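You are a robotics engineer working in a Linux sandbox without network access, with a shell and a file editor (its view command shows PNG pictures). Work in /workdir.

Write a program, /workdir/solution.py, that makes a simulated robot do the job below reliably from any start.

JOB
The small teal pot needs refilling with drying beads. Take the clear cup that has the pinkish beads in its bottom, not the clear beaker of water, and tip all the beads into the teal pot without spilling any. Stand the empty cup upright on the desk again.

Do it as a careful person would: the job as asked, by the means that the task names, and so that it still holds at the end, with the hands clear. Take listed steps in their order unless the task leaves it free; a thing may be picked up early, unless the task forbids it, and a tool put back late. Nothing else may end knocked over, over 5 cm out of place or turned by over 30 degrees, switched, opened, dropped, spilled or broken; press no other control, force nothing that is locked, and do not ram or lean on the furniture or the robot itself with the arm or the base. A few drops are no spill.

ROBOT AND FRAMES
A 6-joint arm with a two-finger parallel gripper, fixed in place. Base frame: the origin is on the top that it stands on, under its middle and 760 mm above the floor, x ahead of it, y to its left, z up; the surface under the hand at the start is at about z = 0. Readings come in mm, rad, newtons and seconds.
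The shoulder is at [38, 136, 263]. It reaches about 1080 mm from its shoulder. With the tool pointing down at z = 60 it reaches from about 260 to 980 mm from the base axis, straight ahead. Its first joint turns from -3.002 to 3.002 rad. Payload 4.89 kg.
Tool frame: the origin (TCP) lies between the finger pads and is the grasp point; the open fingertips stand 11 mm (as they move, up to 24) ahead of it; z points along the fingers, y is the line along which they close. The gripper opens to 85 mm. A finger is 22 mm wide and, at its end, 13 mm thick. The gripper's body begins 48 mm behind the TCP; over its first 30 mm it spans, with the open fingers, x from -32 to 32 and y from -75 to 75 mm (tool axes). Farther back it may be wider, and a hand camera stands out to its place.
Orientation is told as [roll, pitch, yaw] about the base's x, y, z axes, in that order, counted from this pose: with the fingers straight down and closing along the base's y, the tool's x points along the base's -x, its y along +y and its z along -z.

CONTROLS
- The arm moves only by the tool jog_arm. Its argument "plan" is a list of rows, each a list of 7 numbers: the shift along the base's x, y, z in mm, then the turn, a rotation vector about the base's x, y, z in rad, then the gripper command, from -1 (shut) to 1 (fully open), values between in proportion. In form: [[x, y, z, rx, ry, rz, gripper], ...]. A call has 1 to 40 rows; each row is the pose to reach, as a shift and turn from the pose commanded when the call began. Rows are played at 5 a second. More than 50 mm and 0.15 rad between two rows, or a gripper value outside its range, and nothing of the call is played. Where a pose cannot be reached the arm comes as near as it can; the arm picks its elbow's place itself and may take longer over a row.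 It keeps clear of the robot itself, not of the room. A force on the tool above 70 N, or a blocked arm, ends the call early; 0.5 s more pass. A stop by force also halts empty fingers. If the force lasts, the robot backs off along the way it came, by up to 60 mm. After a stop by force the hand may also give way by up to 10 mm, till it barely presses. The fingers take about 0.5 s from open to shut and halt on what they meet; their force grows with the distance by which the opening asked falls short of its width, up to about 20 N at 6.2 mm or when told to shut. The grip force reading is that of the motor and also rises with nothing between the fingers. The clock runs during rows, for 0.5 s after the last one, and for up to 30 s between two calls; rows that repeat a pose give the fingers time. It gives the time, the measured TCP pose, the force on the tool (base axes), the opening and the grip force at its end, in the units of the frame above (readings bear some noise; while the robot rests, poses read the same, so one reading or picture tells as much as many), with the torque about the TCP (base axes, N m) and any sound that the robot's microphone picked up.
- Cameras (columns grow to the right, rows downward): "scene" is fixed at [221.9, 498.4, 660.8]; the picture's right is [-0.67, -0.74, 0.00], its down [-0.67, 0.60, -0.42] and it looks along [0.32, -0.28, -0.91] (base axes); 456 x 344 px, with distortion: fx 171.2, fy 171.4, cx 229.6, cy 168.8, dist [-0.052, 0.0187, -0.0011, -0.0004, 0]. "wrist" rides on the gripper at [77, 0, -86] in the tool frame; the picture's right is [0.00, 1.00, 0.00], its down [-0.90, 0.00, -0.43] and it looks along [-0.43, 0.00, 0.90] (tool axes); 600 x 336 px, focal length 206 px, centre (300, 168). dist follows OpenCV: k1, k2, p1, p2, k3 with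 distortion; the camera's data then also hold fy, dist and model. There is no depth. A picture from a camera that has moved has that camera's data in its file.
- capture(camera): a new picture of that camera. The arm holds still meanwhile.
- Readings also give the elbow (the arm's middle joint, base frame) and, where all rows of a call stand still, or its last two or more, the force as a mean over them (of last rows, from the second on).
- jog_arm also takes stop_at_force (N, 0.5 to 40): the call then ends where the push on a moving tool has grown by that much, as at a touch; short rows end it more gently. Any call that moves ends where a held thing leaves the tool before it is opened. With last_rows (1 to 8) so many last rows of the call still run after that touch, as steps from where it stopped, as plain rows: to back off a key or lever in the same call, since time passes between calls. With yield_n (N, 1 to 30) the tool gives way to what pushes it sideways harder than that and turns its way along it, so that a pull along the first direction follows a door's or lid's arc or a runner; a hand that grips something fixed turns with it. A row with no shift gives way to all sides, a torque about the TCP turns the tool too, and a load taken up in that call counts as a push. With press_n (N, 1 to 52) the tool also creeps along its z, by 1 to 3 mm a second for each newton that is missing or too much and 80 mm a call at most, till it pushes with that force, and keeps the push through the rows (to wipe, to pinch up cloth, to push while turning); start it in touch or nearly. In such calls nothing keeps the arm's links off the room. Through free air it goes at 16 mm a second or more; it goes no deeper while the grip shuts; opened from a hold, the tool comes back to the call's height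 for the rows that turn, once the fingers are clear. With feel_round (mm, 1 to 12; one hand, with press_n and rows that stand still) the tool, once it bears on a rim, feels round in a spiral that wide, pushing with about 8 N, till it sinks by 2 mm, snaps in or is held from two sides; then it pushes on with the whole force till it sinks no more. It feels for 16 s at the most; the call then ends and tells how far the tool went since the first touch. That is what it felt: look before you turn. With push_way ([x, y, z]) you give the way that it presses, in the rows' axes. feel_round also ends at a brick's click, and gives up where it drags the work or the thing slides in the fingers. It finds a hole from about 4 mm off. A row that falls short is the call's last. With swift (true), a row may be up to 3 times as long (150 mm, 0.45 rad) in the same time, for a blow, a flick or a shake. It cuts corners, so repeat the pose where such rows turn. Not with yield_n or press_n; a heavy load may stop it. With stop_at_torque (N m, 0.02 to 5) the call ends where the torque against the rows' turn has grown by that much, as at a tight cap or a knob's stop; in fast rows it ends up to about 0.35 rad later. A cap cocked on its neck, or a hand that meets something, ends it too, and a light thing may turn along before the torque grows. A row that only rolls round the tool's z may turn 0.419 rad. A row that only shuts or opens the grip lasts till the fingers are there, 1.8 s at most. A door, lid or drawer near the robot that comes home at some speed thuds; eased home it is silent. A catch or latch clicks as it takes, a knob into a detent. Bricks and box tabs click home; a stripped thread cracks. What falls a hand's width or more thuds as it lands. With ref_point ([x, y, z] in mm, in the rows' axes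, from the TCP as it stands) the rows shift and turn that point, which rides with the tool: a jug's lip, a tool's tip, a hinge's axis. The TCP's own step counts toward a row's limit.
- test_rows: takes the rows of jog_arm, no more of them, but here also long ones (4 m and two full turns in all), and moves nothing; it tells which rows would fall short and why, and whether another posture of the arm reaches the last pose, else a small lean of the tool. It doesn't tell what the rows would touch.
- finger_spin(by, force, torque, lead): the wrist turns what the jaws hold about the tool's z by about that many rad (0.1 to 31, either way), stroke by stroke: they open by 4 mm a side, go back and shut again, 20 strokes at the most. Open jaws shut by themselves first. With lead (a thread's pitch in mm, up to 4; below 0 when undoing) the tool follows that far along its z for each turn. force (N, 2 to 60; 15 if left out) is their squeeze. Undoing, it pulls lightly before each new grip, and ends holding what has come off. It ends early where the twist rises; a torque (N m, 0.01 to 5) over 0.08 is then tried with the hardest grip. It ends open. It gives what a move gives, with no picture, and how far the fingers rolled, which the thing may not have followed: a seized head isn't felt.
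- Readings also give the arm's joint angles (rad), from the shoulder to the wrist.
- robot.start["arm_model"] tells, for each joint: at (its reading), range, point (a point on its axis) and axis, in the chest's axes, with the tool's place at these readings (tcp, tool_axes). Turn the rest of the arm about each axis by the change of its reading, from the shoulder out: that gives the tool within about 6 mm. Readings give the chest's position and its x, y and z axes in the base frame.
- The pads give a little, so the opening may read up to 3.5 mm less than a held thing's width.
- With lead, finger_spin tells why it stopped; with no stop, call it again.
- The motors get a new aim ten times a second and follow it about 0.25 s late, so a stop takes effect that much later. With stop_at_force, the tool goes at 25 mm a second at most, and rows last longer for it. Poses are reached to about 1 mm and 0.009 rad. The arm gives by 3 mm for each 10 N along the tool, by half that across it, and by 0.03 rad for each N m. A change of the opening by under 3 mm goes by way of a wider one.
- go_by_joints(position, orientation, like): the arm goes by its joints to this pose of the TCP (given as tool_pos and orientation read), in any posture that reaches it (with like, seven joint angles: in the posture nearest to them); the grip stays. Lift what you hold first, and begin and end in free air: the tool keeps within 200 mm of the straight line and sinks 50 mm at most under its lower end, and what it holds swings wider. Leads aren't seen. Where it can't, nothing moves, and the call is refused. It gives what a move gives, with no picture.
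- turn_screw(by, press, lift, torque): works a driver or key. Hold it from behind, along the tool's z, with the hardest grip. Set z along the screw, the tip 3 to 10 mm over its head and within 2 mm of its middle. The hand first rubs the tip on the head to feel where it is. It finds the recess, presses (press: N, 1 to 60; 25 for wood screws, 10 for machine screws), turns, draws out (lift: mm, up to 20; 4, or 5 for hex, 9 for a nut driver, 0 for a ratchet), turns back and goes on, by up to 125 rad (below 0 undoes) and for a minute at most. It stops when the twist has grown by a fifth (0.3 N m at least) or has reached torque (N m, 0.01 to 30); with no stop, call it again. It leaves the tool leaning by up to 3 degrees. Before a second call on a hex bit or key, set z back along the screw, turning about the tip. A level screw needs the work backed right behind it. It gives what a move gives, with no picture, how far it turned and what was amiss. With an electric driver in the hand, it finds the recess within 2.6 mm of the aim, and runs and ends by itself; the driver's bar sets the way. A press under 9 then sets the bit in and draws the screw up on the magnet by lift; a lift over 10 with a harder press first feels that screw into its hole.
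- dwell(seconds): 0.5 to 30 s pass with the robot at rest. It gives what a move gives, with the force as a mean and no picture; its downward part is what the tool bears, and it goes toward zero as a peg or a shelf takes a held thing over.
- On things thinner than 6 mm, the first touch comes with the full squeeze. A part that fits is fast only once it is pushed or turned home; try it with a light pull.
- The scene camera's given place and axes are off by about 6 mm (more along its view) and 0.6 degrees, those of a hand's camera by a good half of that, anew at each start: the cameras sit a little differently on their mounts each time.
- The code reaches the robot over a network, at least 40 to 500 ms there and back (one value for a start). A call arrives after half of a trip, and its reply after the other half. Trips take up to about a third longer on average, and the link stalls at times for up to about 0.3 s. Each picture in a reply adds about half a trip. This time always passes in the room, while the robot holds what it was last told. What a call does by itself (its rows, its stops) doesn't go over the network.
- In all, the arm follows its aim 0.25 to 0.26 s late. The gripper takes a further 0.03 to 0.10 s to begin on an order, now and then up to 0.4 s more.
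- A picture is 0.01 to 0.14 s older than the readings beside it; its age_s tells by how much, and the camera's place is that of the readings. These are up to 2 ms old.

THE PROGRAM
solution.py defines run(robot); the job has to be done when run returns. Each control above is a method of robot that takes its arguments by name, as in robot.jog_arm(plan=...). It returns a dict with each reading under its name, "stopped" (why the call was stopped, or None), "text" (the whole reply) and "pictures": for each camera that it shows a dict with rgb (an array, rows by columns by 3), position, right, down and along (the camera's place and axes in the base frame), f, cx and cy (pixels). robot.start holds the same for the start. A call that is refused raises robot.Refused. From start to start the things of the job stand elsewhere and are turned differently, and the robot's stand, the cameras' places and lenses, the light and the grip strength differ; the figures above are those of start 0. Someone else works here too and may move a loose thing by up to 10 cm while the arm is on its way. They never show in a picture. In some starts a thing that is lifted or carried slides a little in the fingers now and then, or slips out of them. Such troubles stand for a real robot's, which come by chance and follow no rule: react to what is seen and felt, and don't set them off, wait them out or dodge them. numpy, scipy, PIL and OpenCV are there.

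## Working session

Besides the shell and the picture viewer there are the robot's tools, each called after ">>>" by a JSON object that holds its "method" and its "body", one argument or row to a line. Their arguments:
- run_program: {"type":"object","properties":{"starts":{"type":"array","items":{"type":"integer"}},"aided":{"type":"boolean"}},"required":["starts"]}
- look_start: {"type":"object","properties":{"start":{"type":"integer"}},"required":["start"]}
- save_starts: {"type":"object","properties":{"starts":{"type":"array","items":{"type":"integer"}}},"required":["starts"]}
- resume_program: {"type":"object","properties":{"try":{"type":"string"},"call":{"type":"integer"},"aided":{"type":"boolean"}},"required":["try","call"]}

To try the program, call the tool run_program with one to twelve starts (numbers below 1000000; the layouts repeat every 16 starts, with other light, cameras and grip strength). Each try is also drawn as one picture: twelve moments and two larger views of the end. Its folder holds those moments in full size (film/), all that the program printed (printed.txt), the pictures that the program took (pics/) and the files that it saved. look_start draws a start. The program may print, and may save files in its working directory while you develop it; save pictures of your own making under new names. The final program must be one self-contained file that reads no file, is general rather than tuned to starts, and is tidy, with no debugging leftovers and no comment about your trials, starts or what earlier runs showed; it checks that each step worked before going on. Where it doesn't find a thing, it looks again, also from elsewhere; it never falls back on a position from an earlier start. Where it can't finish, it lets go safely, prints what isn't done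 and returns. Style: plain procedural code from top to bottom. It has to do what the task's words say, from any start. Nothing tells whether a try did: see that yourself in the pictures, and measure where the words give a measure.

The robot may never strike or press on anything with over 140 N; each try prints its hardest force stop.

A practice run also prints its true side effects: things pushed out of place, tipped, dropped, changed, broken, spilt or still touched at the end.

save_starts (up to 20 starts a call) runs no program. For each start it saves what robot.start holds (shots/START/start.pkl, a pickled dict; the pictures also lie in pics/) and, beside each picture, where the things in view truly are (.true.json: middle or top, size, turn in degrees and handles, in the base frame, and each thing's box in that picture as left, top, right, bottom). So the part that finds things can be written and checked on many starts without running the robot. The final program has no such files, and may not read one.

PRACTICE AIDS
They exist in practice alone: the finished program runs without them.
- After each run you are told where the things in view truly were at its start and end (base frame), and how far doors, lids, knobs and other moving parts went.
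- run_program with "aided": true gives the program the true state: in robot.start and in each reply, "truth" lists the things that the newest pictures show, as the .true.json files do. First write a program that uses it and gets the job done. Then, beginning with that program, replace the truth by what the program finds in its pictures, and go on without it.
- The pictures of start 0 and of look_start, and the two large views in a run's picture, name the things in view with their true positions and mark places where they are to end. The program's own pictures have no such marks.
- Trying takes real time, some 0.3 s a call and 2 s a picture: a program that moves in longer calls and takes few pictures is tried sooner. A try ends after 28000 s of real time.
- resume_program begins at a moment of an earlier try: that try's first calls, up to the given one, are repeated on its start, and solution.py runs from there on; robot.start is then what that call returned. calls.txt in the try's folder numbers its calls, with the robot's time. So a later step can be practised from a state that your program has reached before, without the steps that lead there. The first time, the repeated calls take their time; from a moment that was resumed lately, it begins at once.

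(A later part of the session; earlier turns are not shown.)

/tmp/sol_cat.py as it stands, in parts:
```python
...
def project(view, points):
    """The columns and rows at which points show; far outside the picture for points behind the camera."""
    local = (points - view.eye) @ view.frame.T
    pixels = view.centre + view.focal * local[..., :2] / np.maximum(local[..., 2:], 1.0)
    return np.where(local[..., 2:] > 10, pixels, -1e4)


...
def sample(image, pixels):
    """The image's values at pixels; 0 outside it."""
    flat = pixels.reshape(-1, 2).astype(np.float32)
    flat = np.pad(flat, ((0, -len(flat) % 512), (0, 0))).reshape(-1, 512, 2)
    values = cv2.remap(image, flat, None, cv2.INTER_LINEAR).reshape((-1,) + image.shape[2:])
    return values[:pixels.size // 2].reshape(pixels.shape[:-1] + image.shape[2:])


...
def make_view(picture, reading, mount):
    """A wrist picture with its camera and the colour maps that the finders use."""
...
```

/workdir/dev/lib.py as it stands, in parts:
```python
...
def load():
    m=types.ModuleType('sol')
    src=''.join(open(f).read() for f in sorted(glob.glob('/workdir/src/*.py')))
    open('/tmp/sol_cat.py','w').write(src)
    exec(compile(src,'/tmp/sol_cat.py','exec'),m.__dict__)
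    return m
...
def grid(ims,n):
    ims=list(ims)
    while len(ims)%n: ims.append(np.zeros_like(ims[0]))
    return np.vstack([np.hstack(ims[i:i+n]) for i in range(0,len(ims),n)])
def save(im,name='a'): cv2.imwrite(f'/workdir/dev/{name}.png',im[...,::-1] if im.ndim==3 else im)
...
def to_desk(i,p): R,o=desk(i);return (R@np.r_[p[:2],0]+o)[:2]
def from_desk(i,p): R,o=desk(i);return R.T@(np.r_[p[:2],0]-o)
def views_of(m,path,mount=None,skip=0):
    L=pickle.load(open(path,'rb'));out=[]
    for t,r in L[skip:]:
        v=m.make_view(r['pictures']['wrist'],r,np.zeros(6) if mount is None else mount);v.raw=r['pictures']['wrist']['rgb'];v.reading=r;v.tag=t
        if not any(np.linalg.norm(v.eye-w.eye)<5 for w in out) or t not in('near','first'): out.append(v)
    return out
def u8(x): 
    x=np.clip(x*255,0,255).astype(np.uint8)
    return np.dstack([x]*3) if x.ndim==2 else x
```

```bash
cd /workdir; cat src/30_plan.py src/40_view.py src/45_find.py src/60_move.py src/70_look.py
```

```text
# ---------------------------------------------------------------- planning the grasp and the pour

GRASP_HEIGHT = 57.0
GRIP_WIDTH = 64.5
SLOPES = np.radians([6, 14, 22, 30, 38, 46])        # of the fingers below the level, at the grasp
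TILT_READY, TILT_FULL = np.radians(60), np.radians(124)
TILTS = np.radians([60, 72, 84, 95, 105, 115, 124])
LIP_SHORT = 9.0         # the lip stays this far short of the pot's middle
LIP_GAP = 10.0          # and at least this far above its rim
NEAR_POT, NEAR_CUP = 25.0, 27.0


def facing(heading, slope):
    """Tool axes with the fingers pointing along heading, slope below the level, and the camera on top."""
    slope = np.asarray(slope, float)[..., None]
    z = np.cos(slope) * level(heading) - np.sin(slope) * UP
    x = np.sin(slope) * level(heading) + np.cos(slope) * UP
    return np.stack([x, np.cross(z, x), z], -1)


def usual_hold(slope):
    """The pose of the cup's foot in the tool frame after a grasp; the cup's x points away from the hand."""
    axes = facing(0.0, slope).T
    return -GRASP_HEIGHT * axes[:, 2], axes


def load_balls(hold):
    return np.vstack([hand_balls(GRIP_WIDTH), cup_balls(hold)])


def approach_places(cup, heading):
    """The tool's way from above and behind the cup down to the grasp."""
    back, rise = np.array([[45, 62], [33, 41], [20, 20], [10, 8], [0, 0]], float).T[..., None]
    return np.r_[cup[:2], GRASP_HEIGHT] - back * level(heading)[..., None, :] + rise * UP


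def grasp_options(room, slope):
    """Scores, headings and joint angles above the cup, for grasps with this slope; the best first."""
    headings = np.radians(np.arange(0, 360, 7.5))
    axes = facing(headings, slope)[:, None]
    places = approach_places(room.cup, headings)
    joints = joints_for(places, axes)
    lifted = joints_for(places[:, -1:] + 70 * UP, axes)
    gaps = np.minimum(clearance(room, joints, hand_balls(85.0), near_pot=5, near_cup=NEAR_CUP + 8).min(-1),
                      clearance(without(room, "cup"), lifted, load_balls(usual_hold(slope)))[:, 0])
    gaps[~(np.ptp(joints, axis=1).max(-1) < 1.0)] = -np.inf
    scores = np.minimum(gaps, AMPLE) + 0.1 * np.minimum(gaps, 2 * AMPLE) - 6 * strain(joints).max(-1)
    order = [i for i in np.argsort(-scores) if gaps[i] > LEAST]
    return [SimpleNamespace(score=scores[i], gap=gaps[i], slope=slope, heading=headings[i], above=joints[i, 0],
                            lifted=lifted[i, 0]) for i in order]


def without(room, name):
    return SimpleNamespace(**{**vars(room), name: None})


def pour_pose(pot, hold, direction, side, extra, tilt):
    """The tool's pose with the cup tilted towards direction and its lip over the pot; the arguments broadcast.

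    side says where on the rim the lip is, counted from the point opposite the hand; extra raises the lip.
    """
    direction, side, extra, tilt = np.broadcast_arrays(direction, side, extra, tilt)
    cup_axes = turn(level(direction + np.pi / 2), tilt) @ turn(UP, direction - side)
    lip_in_cup = CUP_RIM * level(side) + CUP_HEIGHT * UP
    foot_drop = np.maximum(0, CUP_HEIGHT * np.cos(tilt) - (CUP_RIM - CUP_FOOT) * np.sin(tilt))
    lip = np.r_[pot[:2], POT_HEIGHT + LIP_GAP] - LIP_SHORT * level(direction) + (foot_drop + extra)[..., None] * UP
    axes = cup_axes @ hold[1].T
    foot = lip - np.einsum("...ij,...j->...i", cup_axes, lip_in_cup)
    return foot - axes @ hold[0], axes


def pour_options(room, hold):
    """Ways to pour from a cup held so, the best first."""
    grids = np.meshgrid(np.radians(np.arange(0, 360, 10)), np.radians(np.arange(-90, 91, 15)), [0.0, 7.0, 15.0])
    direction, side, extra = (grid.ravel() for grid in grids)
    joints = joints_for(*pour_pose(room.pot, hold, direction[:, None], side[:, None], extra[:, None], TILTS))
    gaps = np.where(np.abs(np.diff(joints, axis=1)).max((1, 2)) < 0.7, np.inf, -np.inf)
    balls, room = load_balls(hold), without(room, "cup")
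    for step in reversed(range(len(TILTS))):
        alive = gaps > LEAST
        place, axes, _ = chain(joints[alive, step])
        over_pot = vessel_gap(placed(balls, place, axes), room.pot, POT_FOOT, POT_RIM, POT_HEIGHT) - balls[:, 3]
        gap = clearance(room, joints[alive, step], balls, near_pot=NEAR_POT)
        gaps[alive] = np.minimum(gaps[alive], np.where(over_pot.min(-1) > 6.0, gap, -np.inf))
    scores = np.minimum(gaps, AMPLE - 2) - 0.45 * extra - 3 * np.abs(side) - 6 * strain(joints).max(-1)
    order = [i for i in np.argsort(-scores) if gaps[i] > LEAST]
    return [SimpleNamespace(score=scores[i], gap=gaps[i], way=(direction[i], side[i], extra[i]), ready=joints[i, 0])
            for i in order]


def swing(a, b):
    """A cost for the joints' travel between two postures."""
    return float(np.abs(a - b) @ [1.0, 1.0, 1.0, 1.0, 1.0, 1.5])


def plan_job(room):
    """The best grasp from which the cup can be carried to a clear pour, or None."""
    pairs = []
    for slope in SLOPES:
        grasps = grasp_options(room, slope)
        pours = pour_options(room, usual_hold(slope))[:60] if grasps else []
        pairs += [(grasp.score + pour.score - 0.5 * max(0, 15 - min(grasp.gap, pour.gap))
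                   - 0.6 * swing(grasp.lifted, pour.ready) - 6 * abs(slope - 0.45), grasp, pour)
                  for grasp in grasps for pour in pours]
    pairs.sort(key=lambda pair: -pair[0])
    tried = []
    for _, grasp, pour in pairs:
        if any(swing(grasp.lifted, a) + swing(pour.ready, b) < 1.5 for a, b in tried):
            continue
        hold = usual_hold(grasp.slope)
        if find_route(without(room, "cup"), grasp.lifted, pour.ready, load_balls(hold), hold) is not None:
            return grasp, pour
        tried.append((grasp.lifted, pour.ready))
        if len(tried) == 8:
            break
    return None


# ---------------------------------------------------------------- pictures

def balanced(rgb):
    """The picture with its greys made neutral and its light surfaces scaled to about 1."""
    rgb = rgb.astype(np.float32)
    pixels = rgb[::3, ::3].reshape(-1, 3)
    top, low = pixels.max(1), pixels.min(1)
    plain = (top - low < 0.22 * top) & (top > 30)
    white = np.percentile(top[plain], 85) if plain.any() else 200.0
    greys = pixels[plain & (top > 0.6 * white) & (top < 250)]
    cast = np.median(greys / greys.mean(1, keepdims=True), 0) if len(greys) > 50 else np.ones(3)
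    return (rgb / (cast * white)).astype(np.float32)


def camera_pose(view, mount):
    """The camera's place and its axes as rows, corrected by the mount's shift and turn in the tool frame."""
    axes = view.tool[1]
    return view.given[0] + axes @ mount[:3], view.given[1] @ Rotation.from_rotvec(axes @ mount[3:]).as_matrix().T


def project(view, points):
    """The columns and rows at which points show; far outside the picture for points behind the camera."""
    local = (points - view.eye) @ view.frame.T
    pixels = view.centre + view.focal * local[..., :2] / np.maximum(local[..., 2:], 1.0)
    return np.where(local[..., 2:] > 10, pixels, -1e4)


def rays(view, pixels):
    return np.concatenate([(pixels - view.centre) / view.focal, np.ones_like(pixels[..., :1])], -1) @ view.frame


def on_plane(view, pixels, height):
    """The points at that height which show at these pixels."""
    directions = rays(view, pixels)
    return view.eye + directions * (height - view.eye[2]) / np.minimum(directions[..., 2:], -1e-3)


def sample(image, pixels):
    """The image's values at pixels; 0 outside it."""
    flat = pixels.reshape(-1, 2).astype(np.float32)
    flat = np.pad(flat, ((0, -len(flat) % 512), (0, 0))).reshape(-1, 512, 2)
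    values = cv2.remap(image, flat, None, cv2.INTER_LINEAR).reshape((-1,) + image.shape[2:])
    return values[:pixels.size // 2].reshape(pixels.shape[:-1] + image.shape[2:])


def from_above(view, image, corner, shape, step, height):
    """The image laid on a level plane, as an array by x and y."""
    plane = np.column_stack([[0, step, 0], [step, 0, 0], np.r_[corner[:2], height] - view.eye])
    lens = np.array([[view.focal, 0, view.centre[0]], [0, view.focal, view.centre[1]], [0, 0, 1]])
    warp = lens @ view.frame @ plane
    laid = cv2.warpPerspective(image, warp, shape[::-1], flags=cv2.INTER_LINEAR | cv2.WARP_INVERSE_MAP)
    laid[warp[2, 0] * np.arange(shape[1]) + warp[2, 1] * np.arange(shape[0])[:, None] + warp[2, 2] < 10] = 0
    return laid


def unhidden(view, balls):
    """1 where the picture is not covered by these balls on the tool, else 0."""
    free = np.zeros(view.rgb.shape[:2], np.uint8)
    free[2:-38, 2:-2] = 1           # the palm fills the lowest rows
    around = unit(np.random.default_rng(0).normal(size=(120, 3)))
    for centre, radius in zip(placed(balls, *view.tool), balls[:, 3]):
        pixels = project(view, centre + 1.1 * radius * around)
        if pixels.min() > -1e4:
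            cv2.fillConvexPoly(free, cv2.convexHull(np.rint(pixels).astype(np.int32)), 0)
    return cv2.erode(free, np.ones((5, 5), np.uint8)).astype(np.float32)


def make_view(picture, reading, mount):
    """A wrist picture with its camera and the colour maps that the finders use."""
    rgb = balanced(picture["rgb"])
    view = SimpleNamespace(rgb=rgb, tool=tool_pose(reading), focal=float(picture["f"]),
                           centre=np.array([picture["cx"], picture["cy"]]) - 0.5,
                           given=(np.array(picture["position"], float),
                                  np.array([picture["right"], picture["down"], picture["along"]], float)))
    view.eye, view.frame = camera_pose(view, mount)
    view.free = unhidden(view, hand_balls(reading["grip_width"])[4:])
    red, green, blue = cv2.split(cv2.GaussianBlur(rgb, (0, 0), 0.6))
    view.grey = (red + green + blue) / 3
    view.teal = np.clip((np.minimum(green, 1.15 * blue) - red) / (np.maximum(green, blue) + 0.06) / 0.5, 0, 1)
    view.teal *= np.clip((1.3 * green - blue) / (0.2 * green + 0.01), 0, 1)
    view.orange = np.clip(((red - green) / (red + 0.08) - 0.15) / 0.2, 0, 1)
    view.orange *= np.clip((green - blue) / (red + 0.08) / 0.1, 0, 1)
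    return view


# ---------------------------------------------------------------- finding the cup and the pot

AROUND = level(np.arange(60) * np.pi / 30)
RIM_LINE = 32.3         # the radius of the middle of the cup's white rim
BEAD_TOP, BEAD_RADIUS = 16.0, 19.0


def edge_width(view, point, least):
    """How far beside an edge to sample, in mm."""
    return max(least, 1.7 * np.linalg.norm(point - view.eye) / view.focal)


def seen_mean(values, free):
    """The mean over the unhidden samples, shrunk where fewer than two thirds are."""
    return (values * free).sum(-1) / np.maximum(free.sum(-1), free.shape[-1] * 2 / 3)


def rim_score(view, centres, spokes=AROUND):
    """How well a bright ring of the cup's size shows about these rim centres: 1 at best."""
    width = edge_width(view, centres.reshape(-1, 3).mean(0), 2.6)
    inner, ring, outer = (project(view, centres[..., None, :] + (RIM_LINE + k * width) * spokes) for k in (-1, 0, 1))
    bright = sample(view.grey, ring)
    steps = [(bright - side) / (bright + side + 0.05) for side in (sample(view.grey, inner), sample(view.grey, outer))]
    return seen_mean(0.65 * np.tanh(steps[0] / 0.07) + 0.35 * np.tanh(steps[1] / 0.07), sample(view.free, ring))


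def pot_score(view, centres):
    """How well the teal outline of a pot shows about these rim centres: 1 at best."""
    width = edge_width(view, centres.reshape(-1, 3).mean(0), 2.0)
    shrink = 1 - POT_HEIGHT / view.eye[2]
    towards_foot = ((1 - shrink) * (view.eye - centres) * [1, 1, 0])[..., None, :]
    on_foot = (towards_foot * AROUND).sum(-1, keepdims=True) + shrink * POT_FOOT > POT_RIM
    outline = centres[..., None, :] + np.where(on_foot, towards_foot + shrink * POT_FOOT * AROUND, POT_RIM * AROUND)
    inner, outer = (project(view, outline + k * width * AROUND) for k in (-1, 1))
    return seen_mean(sample(view.teal, inner) - sample(view.teal, outer),
                     sample(view.free, inner) * sample(view.free, outer))


VESSELS = {"cup": (rim_score, CUP_HEIGHT), "pot": (pot_score, POT_HEIGHT)}


def locate(view, name, guess, span):
    """The vessel's place within span of the guess as this view shows it, and how well it shows."""
    score, height = VESSELS[name]
    best = np.r_[guess[:2], height]
    coarse = edge_width(view, best, 2.5) * 0.6
    for reach, step in ((span, coarse), (coarse, 0.3)):
        offsets = np.arange(-int(reach / step), int(reach / step) + 1) * step
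        centres = best + np.stack(np.meshgrid(offsets, offsets, [0.0]), -1).reshape(-1, 3)
        scores = score(view, centres)
        best = centres[np.argmax(scores)]
    return best[:2], float(scores.max())


def shown_share(view, name, place):
    """The part of the vessel's rim that the view shows."""
    return float(sample(view.free, project(view, np.r_[place[:2], VESSELS[name][1]] + POT_RIM * AROUND)).mean())


def calibrate(views, places):
    """Correct the camera's mount so that all views agree on the vessels; give the mount and the vessels' places."""
    names = list(places)
    sightings = []
    for view in views:
        for index, name in enumerate(names):
            if shown_share(view, name, places[name]) > 0.85:
                place, score = locate(view, name, places[name], 11.0)
                if score > 0.4:
                    sightings.append((view, index, project(view, np.r_[place, VESSELS[name][1]])))

    def misfit(unknowns):
        errors = [unknowns[:3] / 6.0, unknowns[3:6] / 0.01]
        for view, index, pixel in sightings:
            view.eye, view.frame = camera_pose(view, unknowns[:6])
            point = np.r_[unknowns[6 + 2 * index:8 + 2 * index], VESSELS[names[index]][1]]
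            errors.append((project(view, point) - pixel) / 0.6)
        return np.concatenate(errors)

    first = np.r_[np.zeros(6), np.concatenate([places[name][:2] for name in names])]
    scale = np.r_[1, 1, 1, 0.003, 0.003, 0.003, np.ones(2 * len(names))]
    fit = optimize.least_squares(misfit, first, loss="cauchy", x_scale=scale).x
    for view in views:
        view.eye, view.frame = camera_pose(view, fit[:6])
    return fit[:6], {name: fit[6 + 2 * index:8 + 2 * index] for index, name in enumerate(names)}


# ---------------------------------------------------------------- moving

def tool_pose(reading):
    axes = Rotation.from_euler("xyz", reading["orientation"]).as_matrix() @ FINGERS_DOWN
    return np.array(reading["tool_pos"], float), axes


def joints_now(job):
    return np.delete(np.array(job.reading["joint angles"], float), 2)


def angle_between(a, b):
    return Rotation.from_matrix(b @ np.swapaxes(a, -1, -2)).magnitude()


def play(job, places, axes, **options):
    """Play tool poses as rows, in as many calls as it takes; tell why the arm stopped early, or None."""
    done = 0
    while done < len(places):
        shifts = places[done:done + 40] - job.aim[0]
        turns = Rotation.from_matrix(axes[done:done + 40] @ job.aim[1].T).as_rotvec()
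        too_far = np.flatnonzero(np.linalg.norm(turns, axis=1) > 2.2)
        count = max(1, too_far[0]) if len(too_far) else len(shifts)
        rows = np.column_stack([shifts, turns, np.full(len(shifts), job.grip)])[:count]
        job.reading = job.robot.jog_arm(plan=rows.tolist(), **options)
        done += count
        job.aim = places[done - 1], axes[done - 1]
        place, facing_now = tool_pose(job.reading)
        astray = np.linalg.norm(place - job.aim[0]) > 10 or angle_between(facing_now, job.aim[1]) > 0.06
        if job.reading["stopped"] or astray:
            job.aim = place, facing_now
            return job.reading["stopped"] or "the arm fell short of its aim"
    return None


def glide(job, places, axes, speed, spin, rest=1, **options):
    """Move along closely spaced poses, starting and ending gently; speed and spin are the most for one row."""
    places, axes = np.vstack([job.aim[0], places]), np.concatenate([job.aim[1][None], axes])
    turns = Rotation.from_matrix(axes[1:] @ np.swapaxes(axes[:-1], 1, 2)).as_rotvec()
    steps = np.maximum(np.linalg.norm(np.diff(places, axis=0), axis=1) / speed, np.linalg.norm(turns, axis=1) / spin)
    along = np.r_[0, np.cumsum(steps + 1e-6)]
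    count = int(along[-1]) + 3
    pace = np.minimum(1, np.minimum(np.arange(1, count + 1), np.arange(count, 0, -1)) / 3)
    at = np.r_[np.cumsum(pace) / pace.sum(), np.ones(rest)] * along[-1]
    index = np.clip(np.searchsorted(along, at) - 1, 0, len(steps) - 1)
    share = ((at - along[index]) / np.diff(along)[index])[:, None]
    return play(job, places[index] + share * (places[index + 1] - places[index]),
                Rotation.from_rotvec(share * turns[index]).as_matrix() @ axes[index], **options)


def glide_to(job, place, axes, speed=15.0, **options):
    return glide(job, place[None], axes[None], speed, 0.06, **options)


def travel(job, goal, hold=None):
    """Go to the goal's joint angles by a clear route; tell what stopped the arm, or None."""
    balls = hand_balls(85.0) if hold is None else load_balls(hold)
    path = find_route(job.room, joints_now(job), goal, balls, hold)
    if path is None:
        return "no clear route"
    places, axes, _ = chain(path[1:])
    return glide(job, places, axes, *((32.0, 0.11) if hold is None else (20.0, 0.08)))


# ---------------------------------------------------------------- choosing where to look from

def viewpoint(job, eye, heading, slope):
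    """Joint angles of a clear pose with the camera near eye and the hand near that heading and slope, or None."""
    back, lower, swivel, nod = (grid.ravel() for grid in np.meshgrid(
        [0, 30, 60, 100, 150, 220], [0, 30, 60], np.radians(np.arange(-60, 61, 15)), np.radians([-10, 0, 10, 20])))
    axes = facing(heading + swivel, slope + nod)
    away = job.room.walls[0][0] if job.room.walls else level(azimuth_of(eye))
    joints = joints_for(eye - back[:, None] * away - lower[:, None] * UP - axes @ CAMERA_IN_TOOL, axes)
    costs = back / 60 + lower / 60 + 1.5 * np.abs(swivel) + 2 * np.abs(nod) + strain(joints)
    costs += 0.5 * np.abs(np.nan_to_num(joints) - joints_now(job))[:, 5]
    costs[clearance(job.room, joints, hand_balls(85.0)) < 18] = np.inf
    return joints[np.argmin(costs)] if np.isfinite(costs.min()) else None
```

```bash
cd /workdir; cat dev/lib.py dev/x3.py dev/t3.py dev/t9.py
```

```text
import glob, pickle, json, numpy as np, cv2, types, sys
np.set_printoptions(precision=1,suppress=True,linewidth=170)
def load():
    m=types.ModuleType('sol')
    src=''.join(open(f).read() for f in sorted(glob.glob('/workdir/src/*.py')))
    open('/tmp/sol_cat.py','w').write(src)
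    exec(compile(src,'/tmp/sol_cat.py','exec'),m.__dict__)
    return m
def desk(i):
    c=np.sqrt(.5);i%=16
    if i==13: return np.array([[-c,-c,0],[c,-c,0],[0,0,1]]),np.array([350,0,0.])
    return np.array([[c,-c,0],[c,c,0],[0,0,1]]),np.array([0 if i in(0,8) else -50,0,0.])
def truth(i):
    t={}
    for c in('scene','wrist'):
        t.update({x['name']:x for x in json.load(open(f'/workdir/shots/{i%16}/pics/000_{c}.true.json'))['things']})
    return t
def grid(ims,n):
    ims=list(ims)
    while len(ims)%n: ims.append(np.zeros_like(ims[0]))
    return np.vstack([np.hstack(ims[i:i+n]) for i in range(0,len(ims),n)])
def save(im,name='a'): cv2.imwrite(f'/workdir/dev/{name}.png',im[...,::-1] if im.ndim==3 else im)
# true room in the desk frame: (t,n,len_t,len_n,h,round)
THINGS=[(0,470,72,72,75,1),(95.5,470,80,80,110,1),(90,604,111,58,270,0),(-215,620,120,85,35,0),(-345,609.5,80,80,98,1),
(-120,264.5,80,120,30,0),(-119.5,155,70,100,32,0),(-290,220.6,170,178,20,0),(50,235.5,170,220,18,0),(310,424,256,275,185,0),(475,380,25,25,97,1)]
WALL=675.
def true_heights(i,X,Y):
    R,o=desk(i);t=R[0,0]*X+R[0,1]*Y+o[0];n=R[1,0]*X+R[1,1]*Y
    H=np.zeros_like(X)
    for a,b,la,lb,h,rd in THINGS:
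        m=np.hypot(t-a,n-b)<la/2 if rd else (abs(t-a)<la/2)&(abs(n-b)<lb/2)
        H[m]=np.maximum(H[m],h)
    return H
def true_room(m,i):
    g=np.arange(-500,1000,5.);X,Y=np.meshgrid(g,g,indexing='ij')
    R,o=desk(i)
    return types.SimpleNamespace(field=m.distance_field(true_heights(i,X,Y)),corner=np.array([-500,-500,0.]),walls=[(R[1],WALL)],cup=None,pot=None)
def to_desk(i,p): R,o=desk(i);return (R@np.r_[p[:2],0]+o)[:2]
def from_desk(i,p): R,o=desk(i);return R.T@(np.r_[p[:2],0]-o)
def views_of(m,path,mount=None,skip=0):
    L=pickle.load(open(path,'rb'));out=[]
    for t,r in L[skip:]:
        v=m.make_view(r['pictures']['wrist'],r,np.zeros(6) if mount is None else mount);v.raw=r['pictures']['wrist']['rgb'];v.reading=r;v.tag=t
        if not any(np.linalg.norm(v.eye-w.eye)<5 for w in out) or t not in('near','first'): out.append(v)
    return out
def u8(x): 
    x=np.clip(x*255,0,255).astype(np.uint8)
    return np.dstack([x]*3) if x.ndim==2 else x

import pickle
def run(robot):
    job = SimpleNamespace(robot=robot, reading=robot.start, aim=tool_pose(robot.start), grip=OPEN,
        room=SimpleNamespace(field=None, walls=[], cup=None, pot=None))
    T={t['name']:t for t in robot.start['truth']}
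    cup=np.array(T['desiccant cup']['centre']);pot=np.array(T['desiccant pot']['centre'])
    h0=-np.pi/4 if cup[0]>600 else np.pi/4
    normal=level(h0);tan=np.cross(normal,UP)
    log=[('start',robot.start)]
    def shot(tag):
        c=robot.capture(camera='wrist');log.append((tag,{**job.reading,**c}))
    p,R=job.aim;az0=azimuth_of(p)
    r=glide_to(job,np.r_[SHOULDER[:2],315]+(420 if az0>0.9 else 390)*level(az0),R,speed=30)
    shot('first')
    job.room.walls=[(normal,675.)]
    ts=[cup@tan,pot@tan]
    xs=np.linspace(min(ts)-70,max(ts)+190,5)
    s=1
    if job.aim[0]@tan>np.mean(xs): xs=xs[::-1]
    if joints_now(job)[5]<0: s=-1
    st=[((675-170-60*(k%2))*normal+t*tan+430*UP,h0-s*0.7,np.radians(60)) for k,t in enumerate(xs)]
    st+=[((675-330+60*(k%2))*normal+t*tan+500*UP,h0+s*0.7,np.radians(50)) for k,t in enumerate(xs[::-1])]
    for eye,h,sl in st:
        q=viewpoint(job,eye,h,sl)
        if q is None: print('no view');continue
        r=travel(job,q)
        if r:print(r)
        shot('near')
    for k,v in job.reading.items():
        if 'press' in k or 'leant' in k: print(k,v)
    pickle.dump(log,open('log.pkl','wb'))
from lib import *
import time
m=load();rooms={}
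def rep(i,room):
    t0=time.time();r=m.plan_job(room);R,o=desk(i);a0=np.arctan2(R[0,1],R[0,0])
    s=f'{i} cup {to_desk(i,room.cup)} pot {to_desk(i,room.pot)} '
    if r is None: print(s,'NONE');return
    g,p=r;D=np.degrees
    print(s,f'slope {D(g.slope):.0f} head {D(g.heading-a0)%360:.0f} gap {g.gap:.0f} | dir {D(p.way[0]-a0)%360:.0f} side {D(p.way[1]):.0f} extra {p.way[2]} gap {p.gap:.0f} swing {m.swing(g.lifted,p.ready):.1f} {time.time()-t0:.1f}s',flush=True)
def room_of(i):
    k={0:0,8:0,13:13}.get(i,1)
    if k not in rooms: rooms[k]=true_room(m,k)
    return rooms[k]
if __name__=='__main__':
  for i in range(16):
    room=room_of(i);t=truth(i)
    room.cup=np.array(t['desiccant cup']['centre']);room.pot=np.array(t['desiccant pot']['centre'])
    rep(i,room)
from lib import *
m=load()
for i in (13,8,3,6,14,10):
    V=views_of(m,f'../runs/009_start{i}/log.pkl');t=truth(i)
    P={'cup':np.array(t['desiccant cup']['centre'][:2]),'pot':np.array(t['desiccant pot']['centre'][:2])}
    mount,Q=m.calibrate(V,P)
    print(i,mount[:3],np.degrees(mount[3:]).round(2).tolist(),Q['cup']-P['cup'],Q['pot']-P['pot'])
    for n in P:
        s=''
        for v in V:
            if m.shown_share(v,n,P[n])>.85:
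                p,sc=m.locate(v,n,P[n],11);s+=f' {np.linalg.norm(p-Q[n]):.1f}({sc:.2f})'
        print('   ',n,s)
```

```bash
cd /workdir/dev; cat > t10.py <<'E'
from lib import *
m=load()
i=int(sys.argv[1])
V=views_of(m,f'../runs/009_start{i}/log.pkl')
print(len(V))
for v in V: print(v.tag,v.eye,to_desk(i,v.eye))
save(grid([v.raw for v in V],3))
E
python3 t10.py 14; ls ../start0/pics ../runs/009_start14
```

```text
12
start [134.5 378.6 510.7] [-222.6  362.8]
first [139.7 388.4 401.4] [-225.9  373.4]
near [210.6 502.5 429.9] [-256.4  504.2]
near [232.7 396.5 430.3] [-165.8  444.9]
near [337.8 374.2 430.8] [-75.7 503.5]
near [317.5 225.4 430.4] [ 15.1 383.9]
near [466.5 247.4 430. ] [104.9 504.8]
near [354.  134.3 501. ] [105.4 345.3]
near [330.1 239.2 500.5] [ 14.3 402.6]
near [225.1 261.6 499.3] [-75.8 344.1]
near [204.8 367.6 501. ] [-165.1  404.7]
near [105.8 352.2 507.9] [-224.2  323.9]
../runs/009_start14:
calls.txt
film
film.png
log.pkl
pics
printed.txt
solution.py

../start0/pics:
000_scene.json
000_scene.png
000_wrist.json
000_wrist.png
```

View /workdir/dev/a.png

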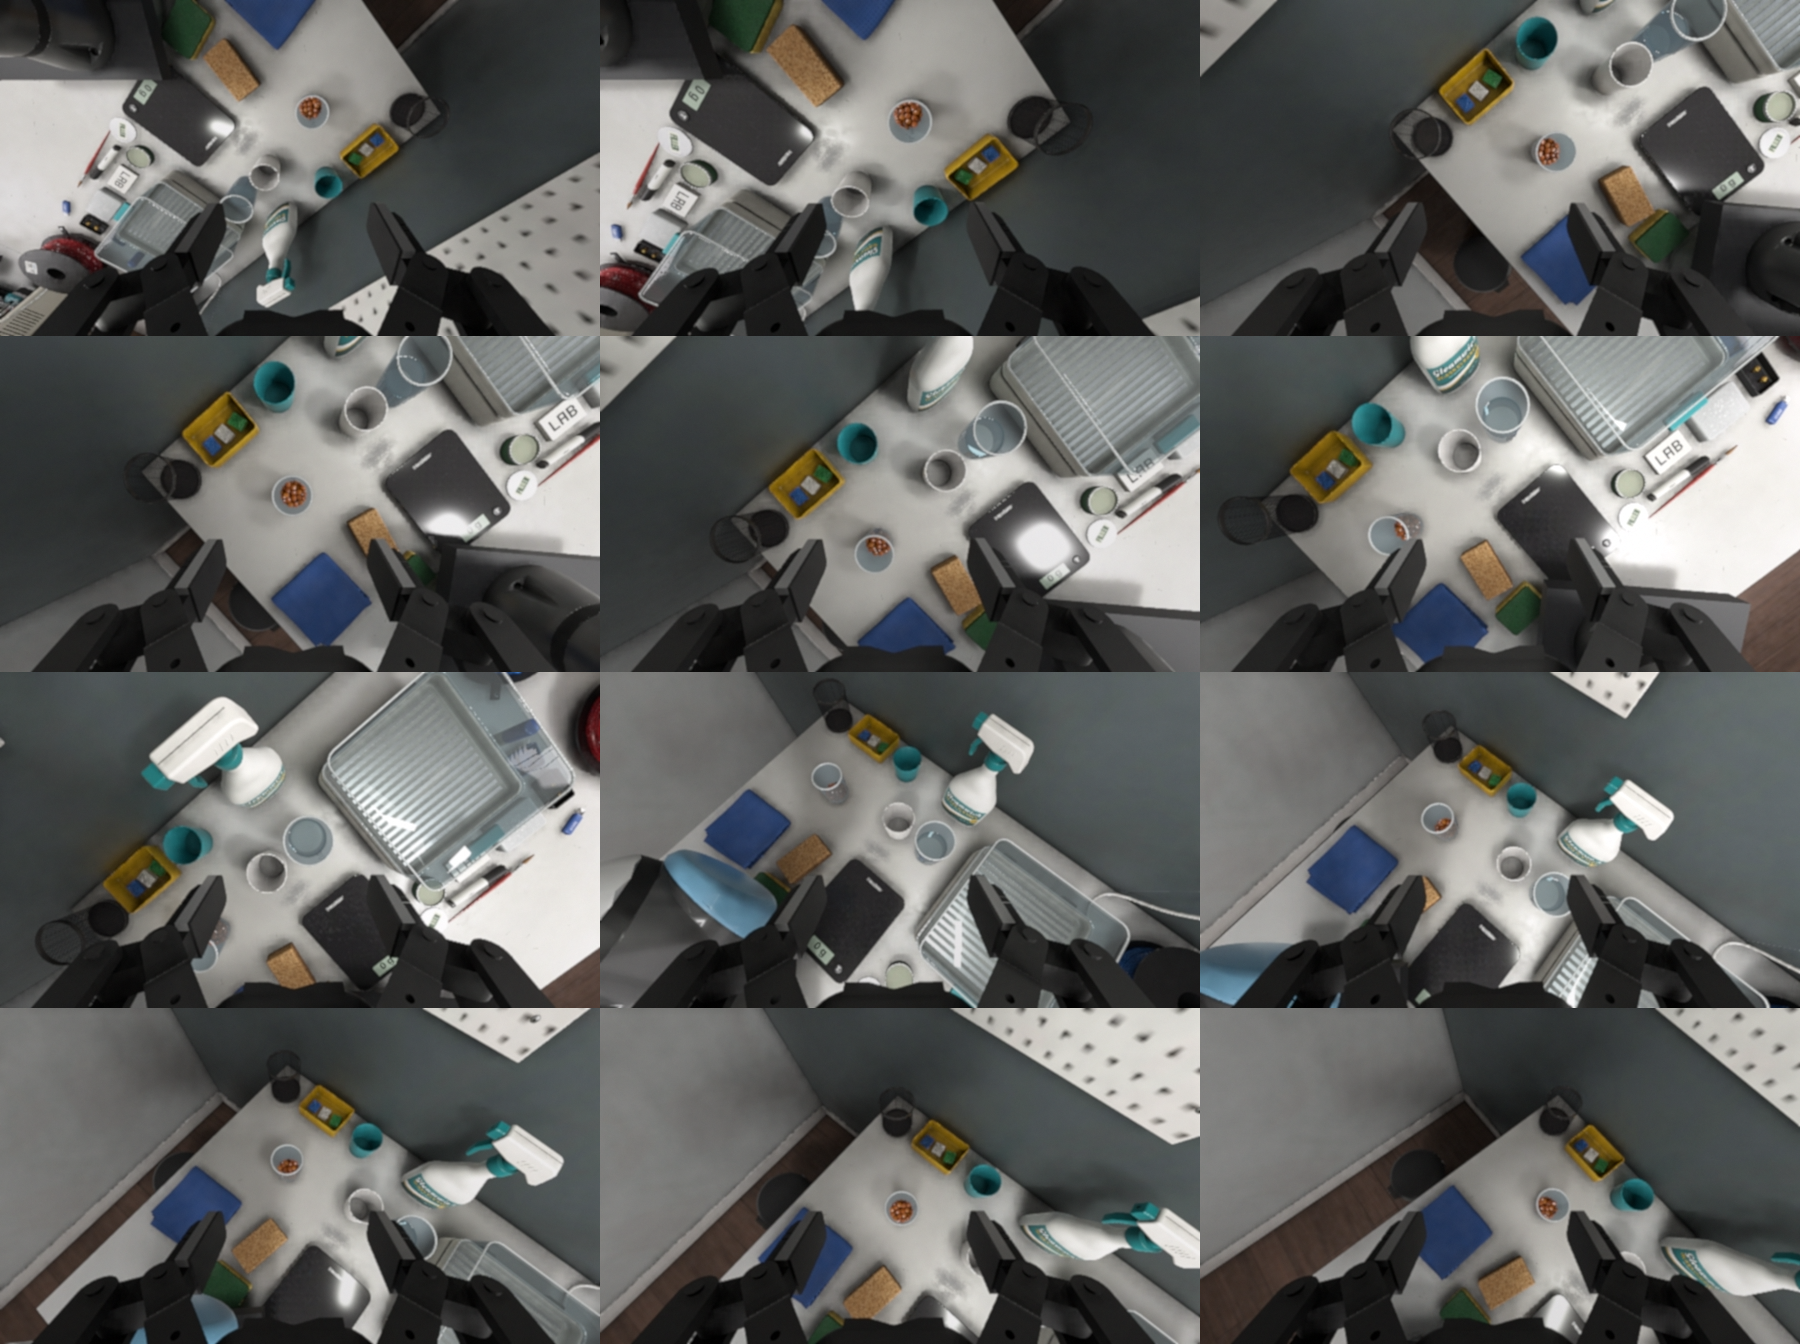

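View /workdir/start0/pics/000_scene.png

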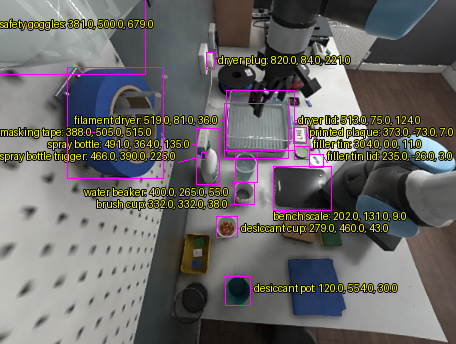

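```bash
cd /workdir/dev; cat > t11.py <<'E'
from lib import *
import pickle
m=load()
ims=[]
for i in range(16):
    s=pickle.load(open(f'../shots/{i}/start.pkl','rb'))
    v=m.make_view(s['pictures']['wrist'],s,np.zeros(6))
    out=f'{i} eye {to_desk(i,v.eye)} '
    for nm,ns,ts in(('wall',(690,800),(-350,0)),('floor',(200,600),(-500,-410)),('desk',(640,665),(-300,0)),('scale',(170,300),(0,100))):
        T,N=np.meshgrid(np.linspace(*ts,30),np.linspace(*ns,30))
        P=np.array([from_desk(i,np.array([a,b])) for a,b in zip(T.ravel(),N.ravel())])
        px=m.project(v,P);f=m.sample(v.free,px)>.9
        if f.sum()>10:
            c=m.sample(v.rgb,px)[f];g=c.mean(1);q=(c[:,1]-c[:,0])/g
            out+=f'| {nm} {np.percentile(g,[10,50,90]).round(2).tolist()} {np.percentile(q,[10,50,90]).round(2).tolist()} '
    print(out)
    ims.append(cv2.resize(u8(v.rgb*.85),None,fx=.7,fy=.7))
save(grid(ims,4))
E
python3 t11.py
```

```text
0 eye [100.8 371.6] | wall [0.18, 0.24, 0.27] [-0.11, 0.05, 0.09] | desk [0.21, 0.49, 0.63] [-0.4, -0.01, 0.01] | scale [0.21, 0.22, 0.23] [-0.04, -0.02, -0.01] 
1 eye [-184.4  450.4] | wall [0.3, 0.35, 0.4] [0.06, 0.08, 0.09] | floor [0.1, 0.15, 0.21] [-0.18, 0.03, 0.07] | desk [0.25, 0.59, 0.84] [-0.36, -0.02, 0.01] | scale [0.29, 0.31, 0.54] [-0.02, 0.0, 0.03] 
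2 eye [-424.1  339.1] | wall [0.3, 0.44, 0.48] [-0.02, 0.06, 0.08] | floor [0.12, 0.16, 0.19] [-0.28, -0.2, 0.07] | desk [0.25, 0.64, 1.02] [-0.33, -0.01, 0.0] | scale [0.3, 0.33, 0.34] [-0.02, -0.01, 0.0] 
3 eye [-340.8  402.3] | wall [0.34, 0.44, 0.49] [0.02, 0.07, 0.09] | floor [0.11, 0.15, 0.2] [-0.25, -0.17, 0.06] | desk [0.25, 0.63, 0.99] [-0.35, -0.02, 0.0] | scale [0.33, 0.34, 0.35] [-0.02, -0.01, 0.0] 
4 eye [-264.2  488.1] | wall [0.36, 0.41, 0.46] [0.03, 0.07, 0.09] | floor [0.12, 0.17, 0.3] [-0.26, -0.02, 0.04] | desk [0.29, 0.6, 0.89] [-0.38, -0.05, 0.0] | scale [0.32, 0.33, 0.41] [-0.03, -0.01, 0.0] 
5 eye [-651.   139.4] | floor [0.19, 0.41, 1.05] [-0.29, 0.0, 0.06] | desk [0.3, 0.61, 0.9] [-0.32, -0.21, -0.02] 
6 eye [-484.7  230.7] | wall [0.24, 0.37, 0.42] [-0.04, 0.07, 0.09] | floor [0.1, 0.13, 0.18] [-0.29, -0.18, 0.11] | desk [0.21, 0.52, 0.91] [-0.29, -0.01, 0.01] | scale [0.22, 0.28, 0.3] [-0.03, -0.01, 0.01] 
7 eye [  8.3 467. ] | wall [0.34, 0.37, 0.4] [0.04, 0.07, 0.08] | desk [0.33, 0.54, 0.83] [-0.38, -0.02, 0.0] | scale [0.28, 0.31, 0.37] [-0.03, -0.02, -0.0] 
8 eye [ 64.1 495.4] | wall [0.3, 0.37, 0.4] [-0.02, 0.04, 0.07] | desk [0.35, 0.7, 0.81] [-0.4, -0.02, 0.0] 
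9 eye [-284.3  365. ] | wall [0.25, 0.38, 0.44] [-0.0, 0.07, 0.09] | floor [0.13, 0.15, 0.21] [-0.26, -0.02, 0.07] | desk [0.28, 0.81, 0.96] [-0.34, -0.0, 0.01] | scale [0.32, 0.33, 0.35] [-0.03, -0.02, -0.0] 
10 eye [ 83.3 358.7] | wall [0.19, 0.24, 0.26] [-0.04, 0.08, 0.16] | desk [0.21, 0.28, 0.54] [-0.39, -0.01, 0.95] | scale [0.2, 0.21, 0.23] [-0.04, -0.03, -0.01] 
11 eye [-528.3  308.3] | wall [0.23, 0.36, 0.39] [0.03, 0.07, 0.1] | floor [0.1, 0.14, 0.23] [-0.36, -0.22, 0.05] | desk [0.15, 0.33, 0.53] [-0.35, -0.05, 0.89] | scale [0.22, 0.25, 0.27] [-0.04, -0.02, -0.0] 
12 eye [-49.9 329.2] | wall [0.22, 0.28, 0.31] [0.01, 0.07, 0.09] | floor [0.16, 0.17, 0.19] [0.04, 0.08, 0.1] | desk [0.28, 0.56, 0.7] [-0.39, -0.01, 0.0] | scale [0.2, 0.23, 0.36] [-0.03, -0.01, 0.01] 
13 eye [360.4 550.3] | wall [0.4, 0.48, 0.52] [0.01, 0.06, 0.09] | floor [0.68, 0.73, 0.82] [-0.01, -0.0, 0.08] | scale [0.23, 0.24, 0.43] [-0.05, -0.02, 0.01] 
14 eye [-222.6  362.8] | wall [0.28, 0.35, 0.37] [0.03, 0.08, 0.12] | floor [0.12, 0.15, 0.2] [-0.26, 0.03, 0.08] | desk [0.25, 0.39, 0.67] [-0.36, -0.02, 0.9] | scale [0.28, 0.29, 0.43] [-0.03, -0.01, 0.01] 
15 eye [-424.6  390.1] | wall [0.34, 0.45, 0.51] [0.01, 0.06, 0.08] | floor [0.11, 0.15, 0.2] [-0.27, -0.2, 0.04] | desk [0.26, 0.63, 1.01] [-0.33, -0.03, -0.0] | scale [0.35, 0.37, 0.38] [-0.02, -0.0, 0.01] 
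```

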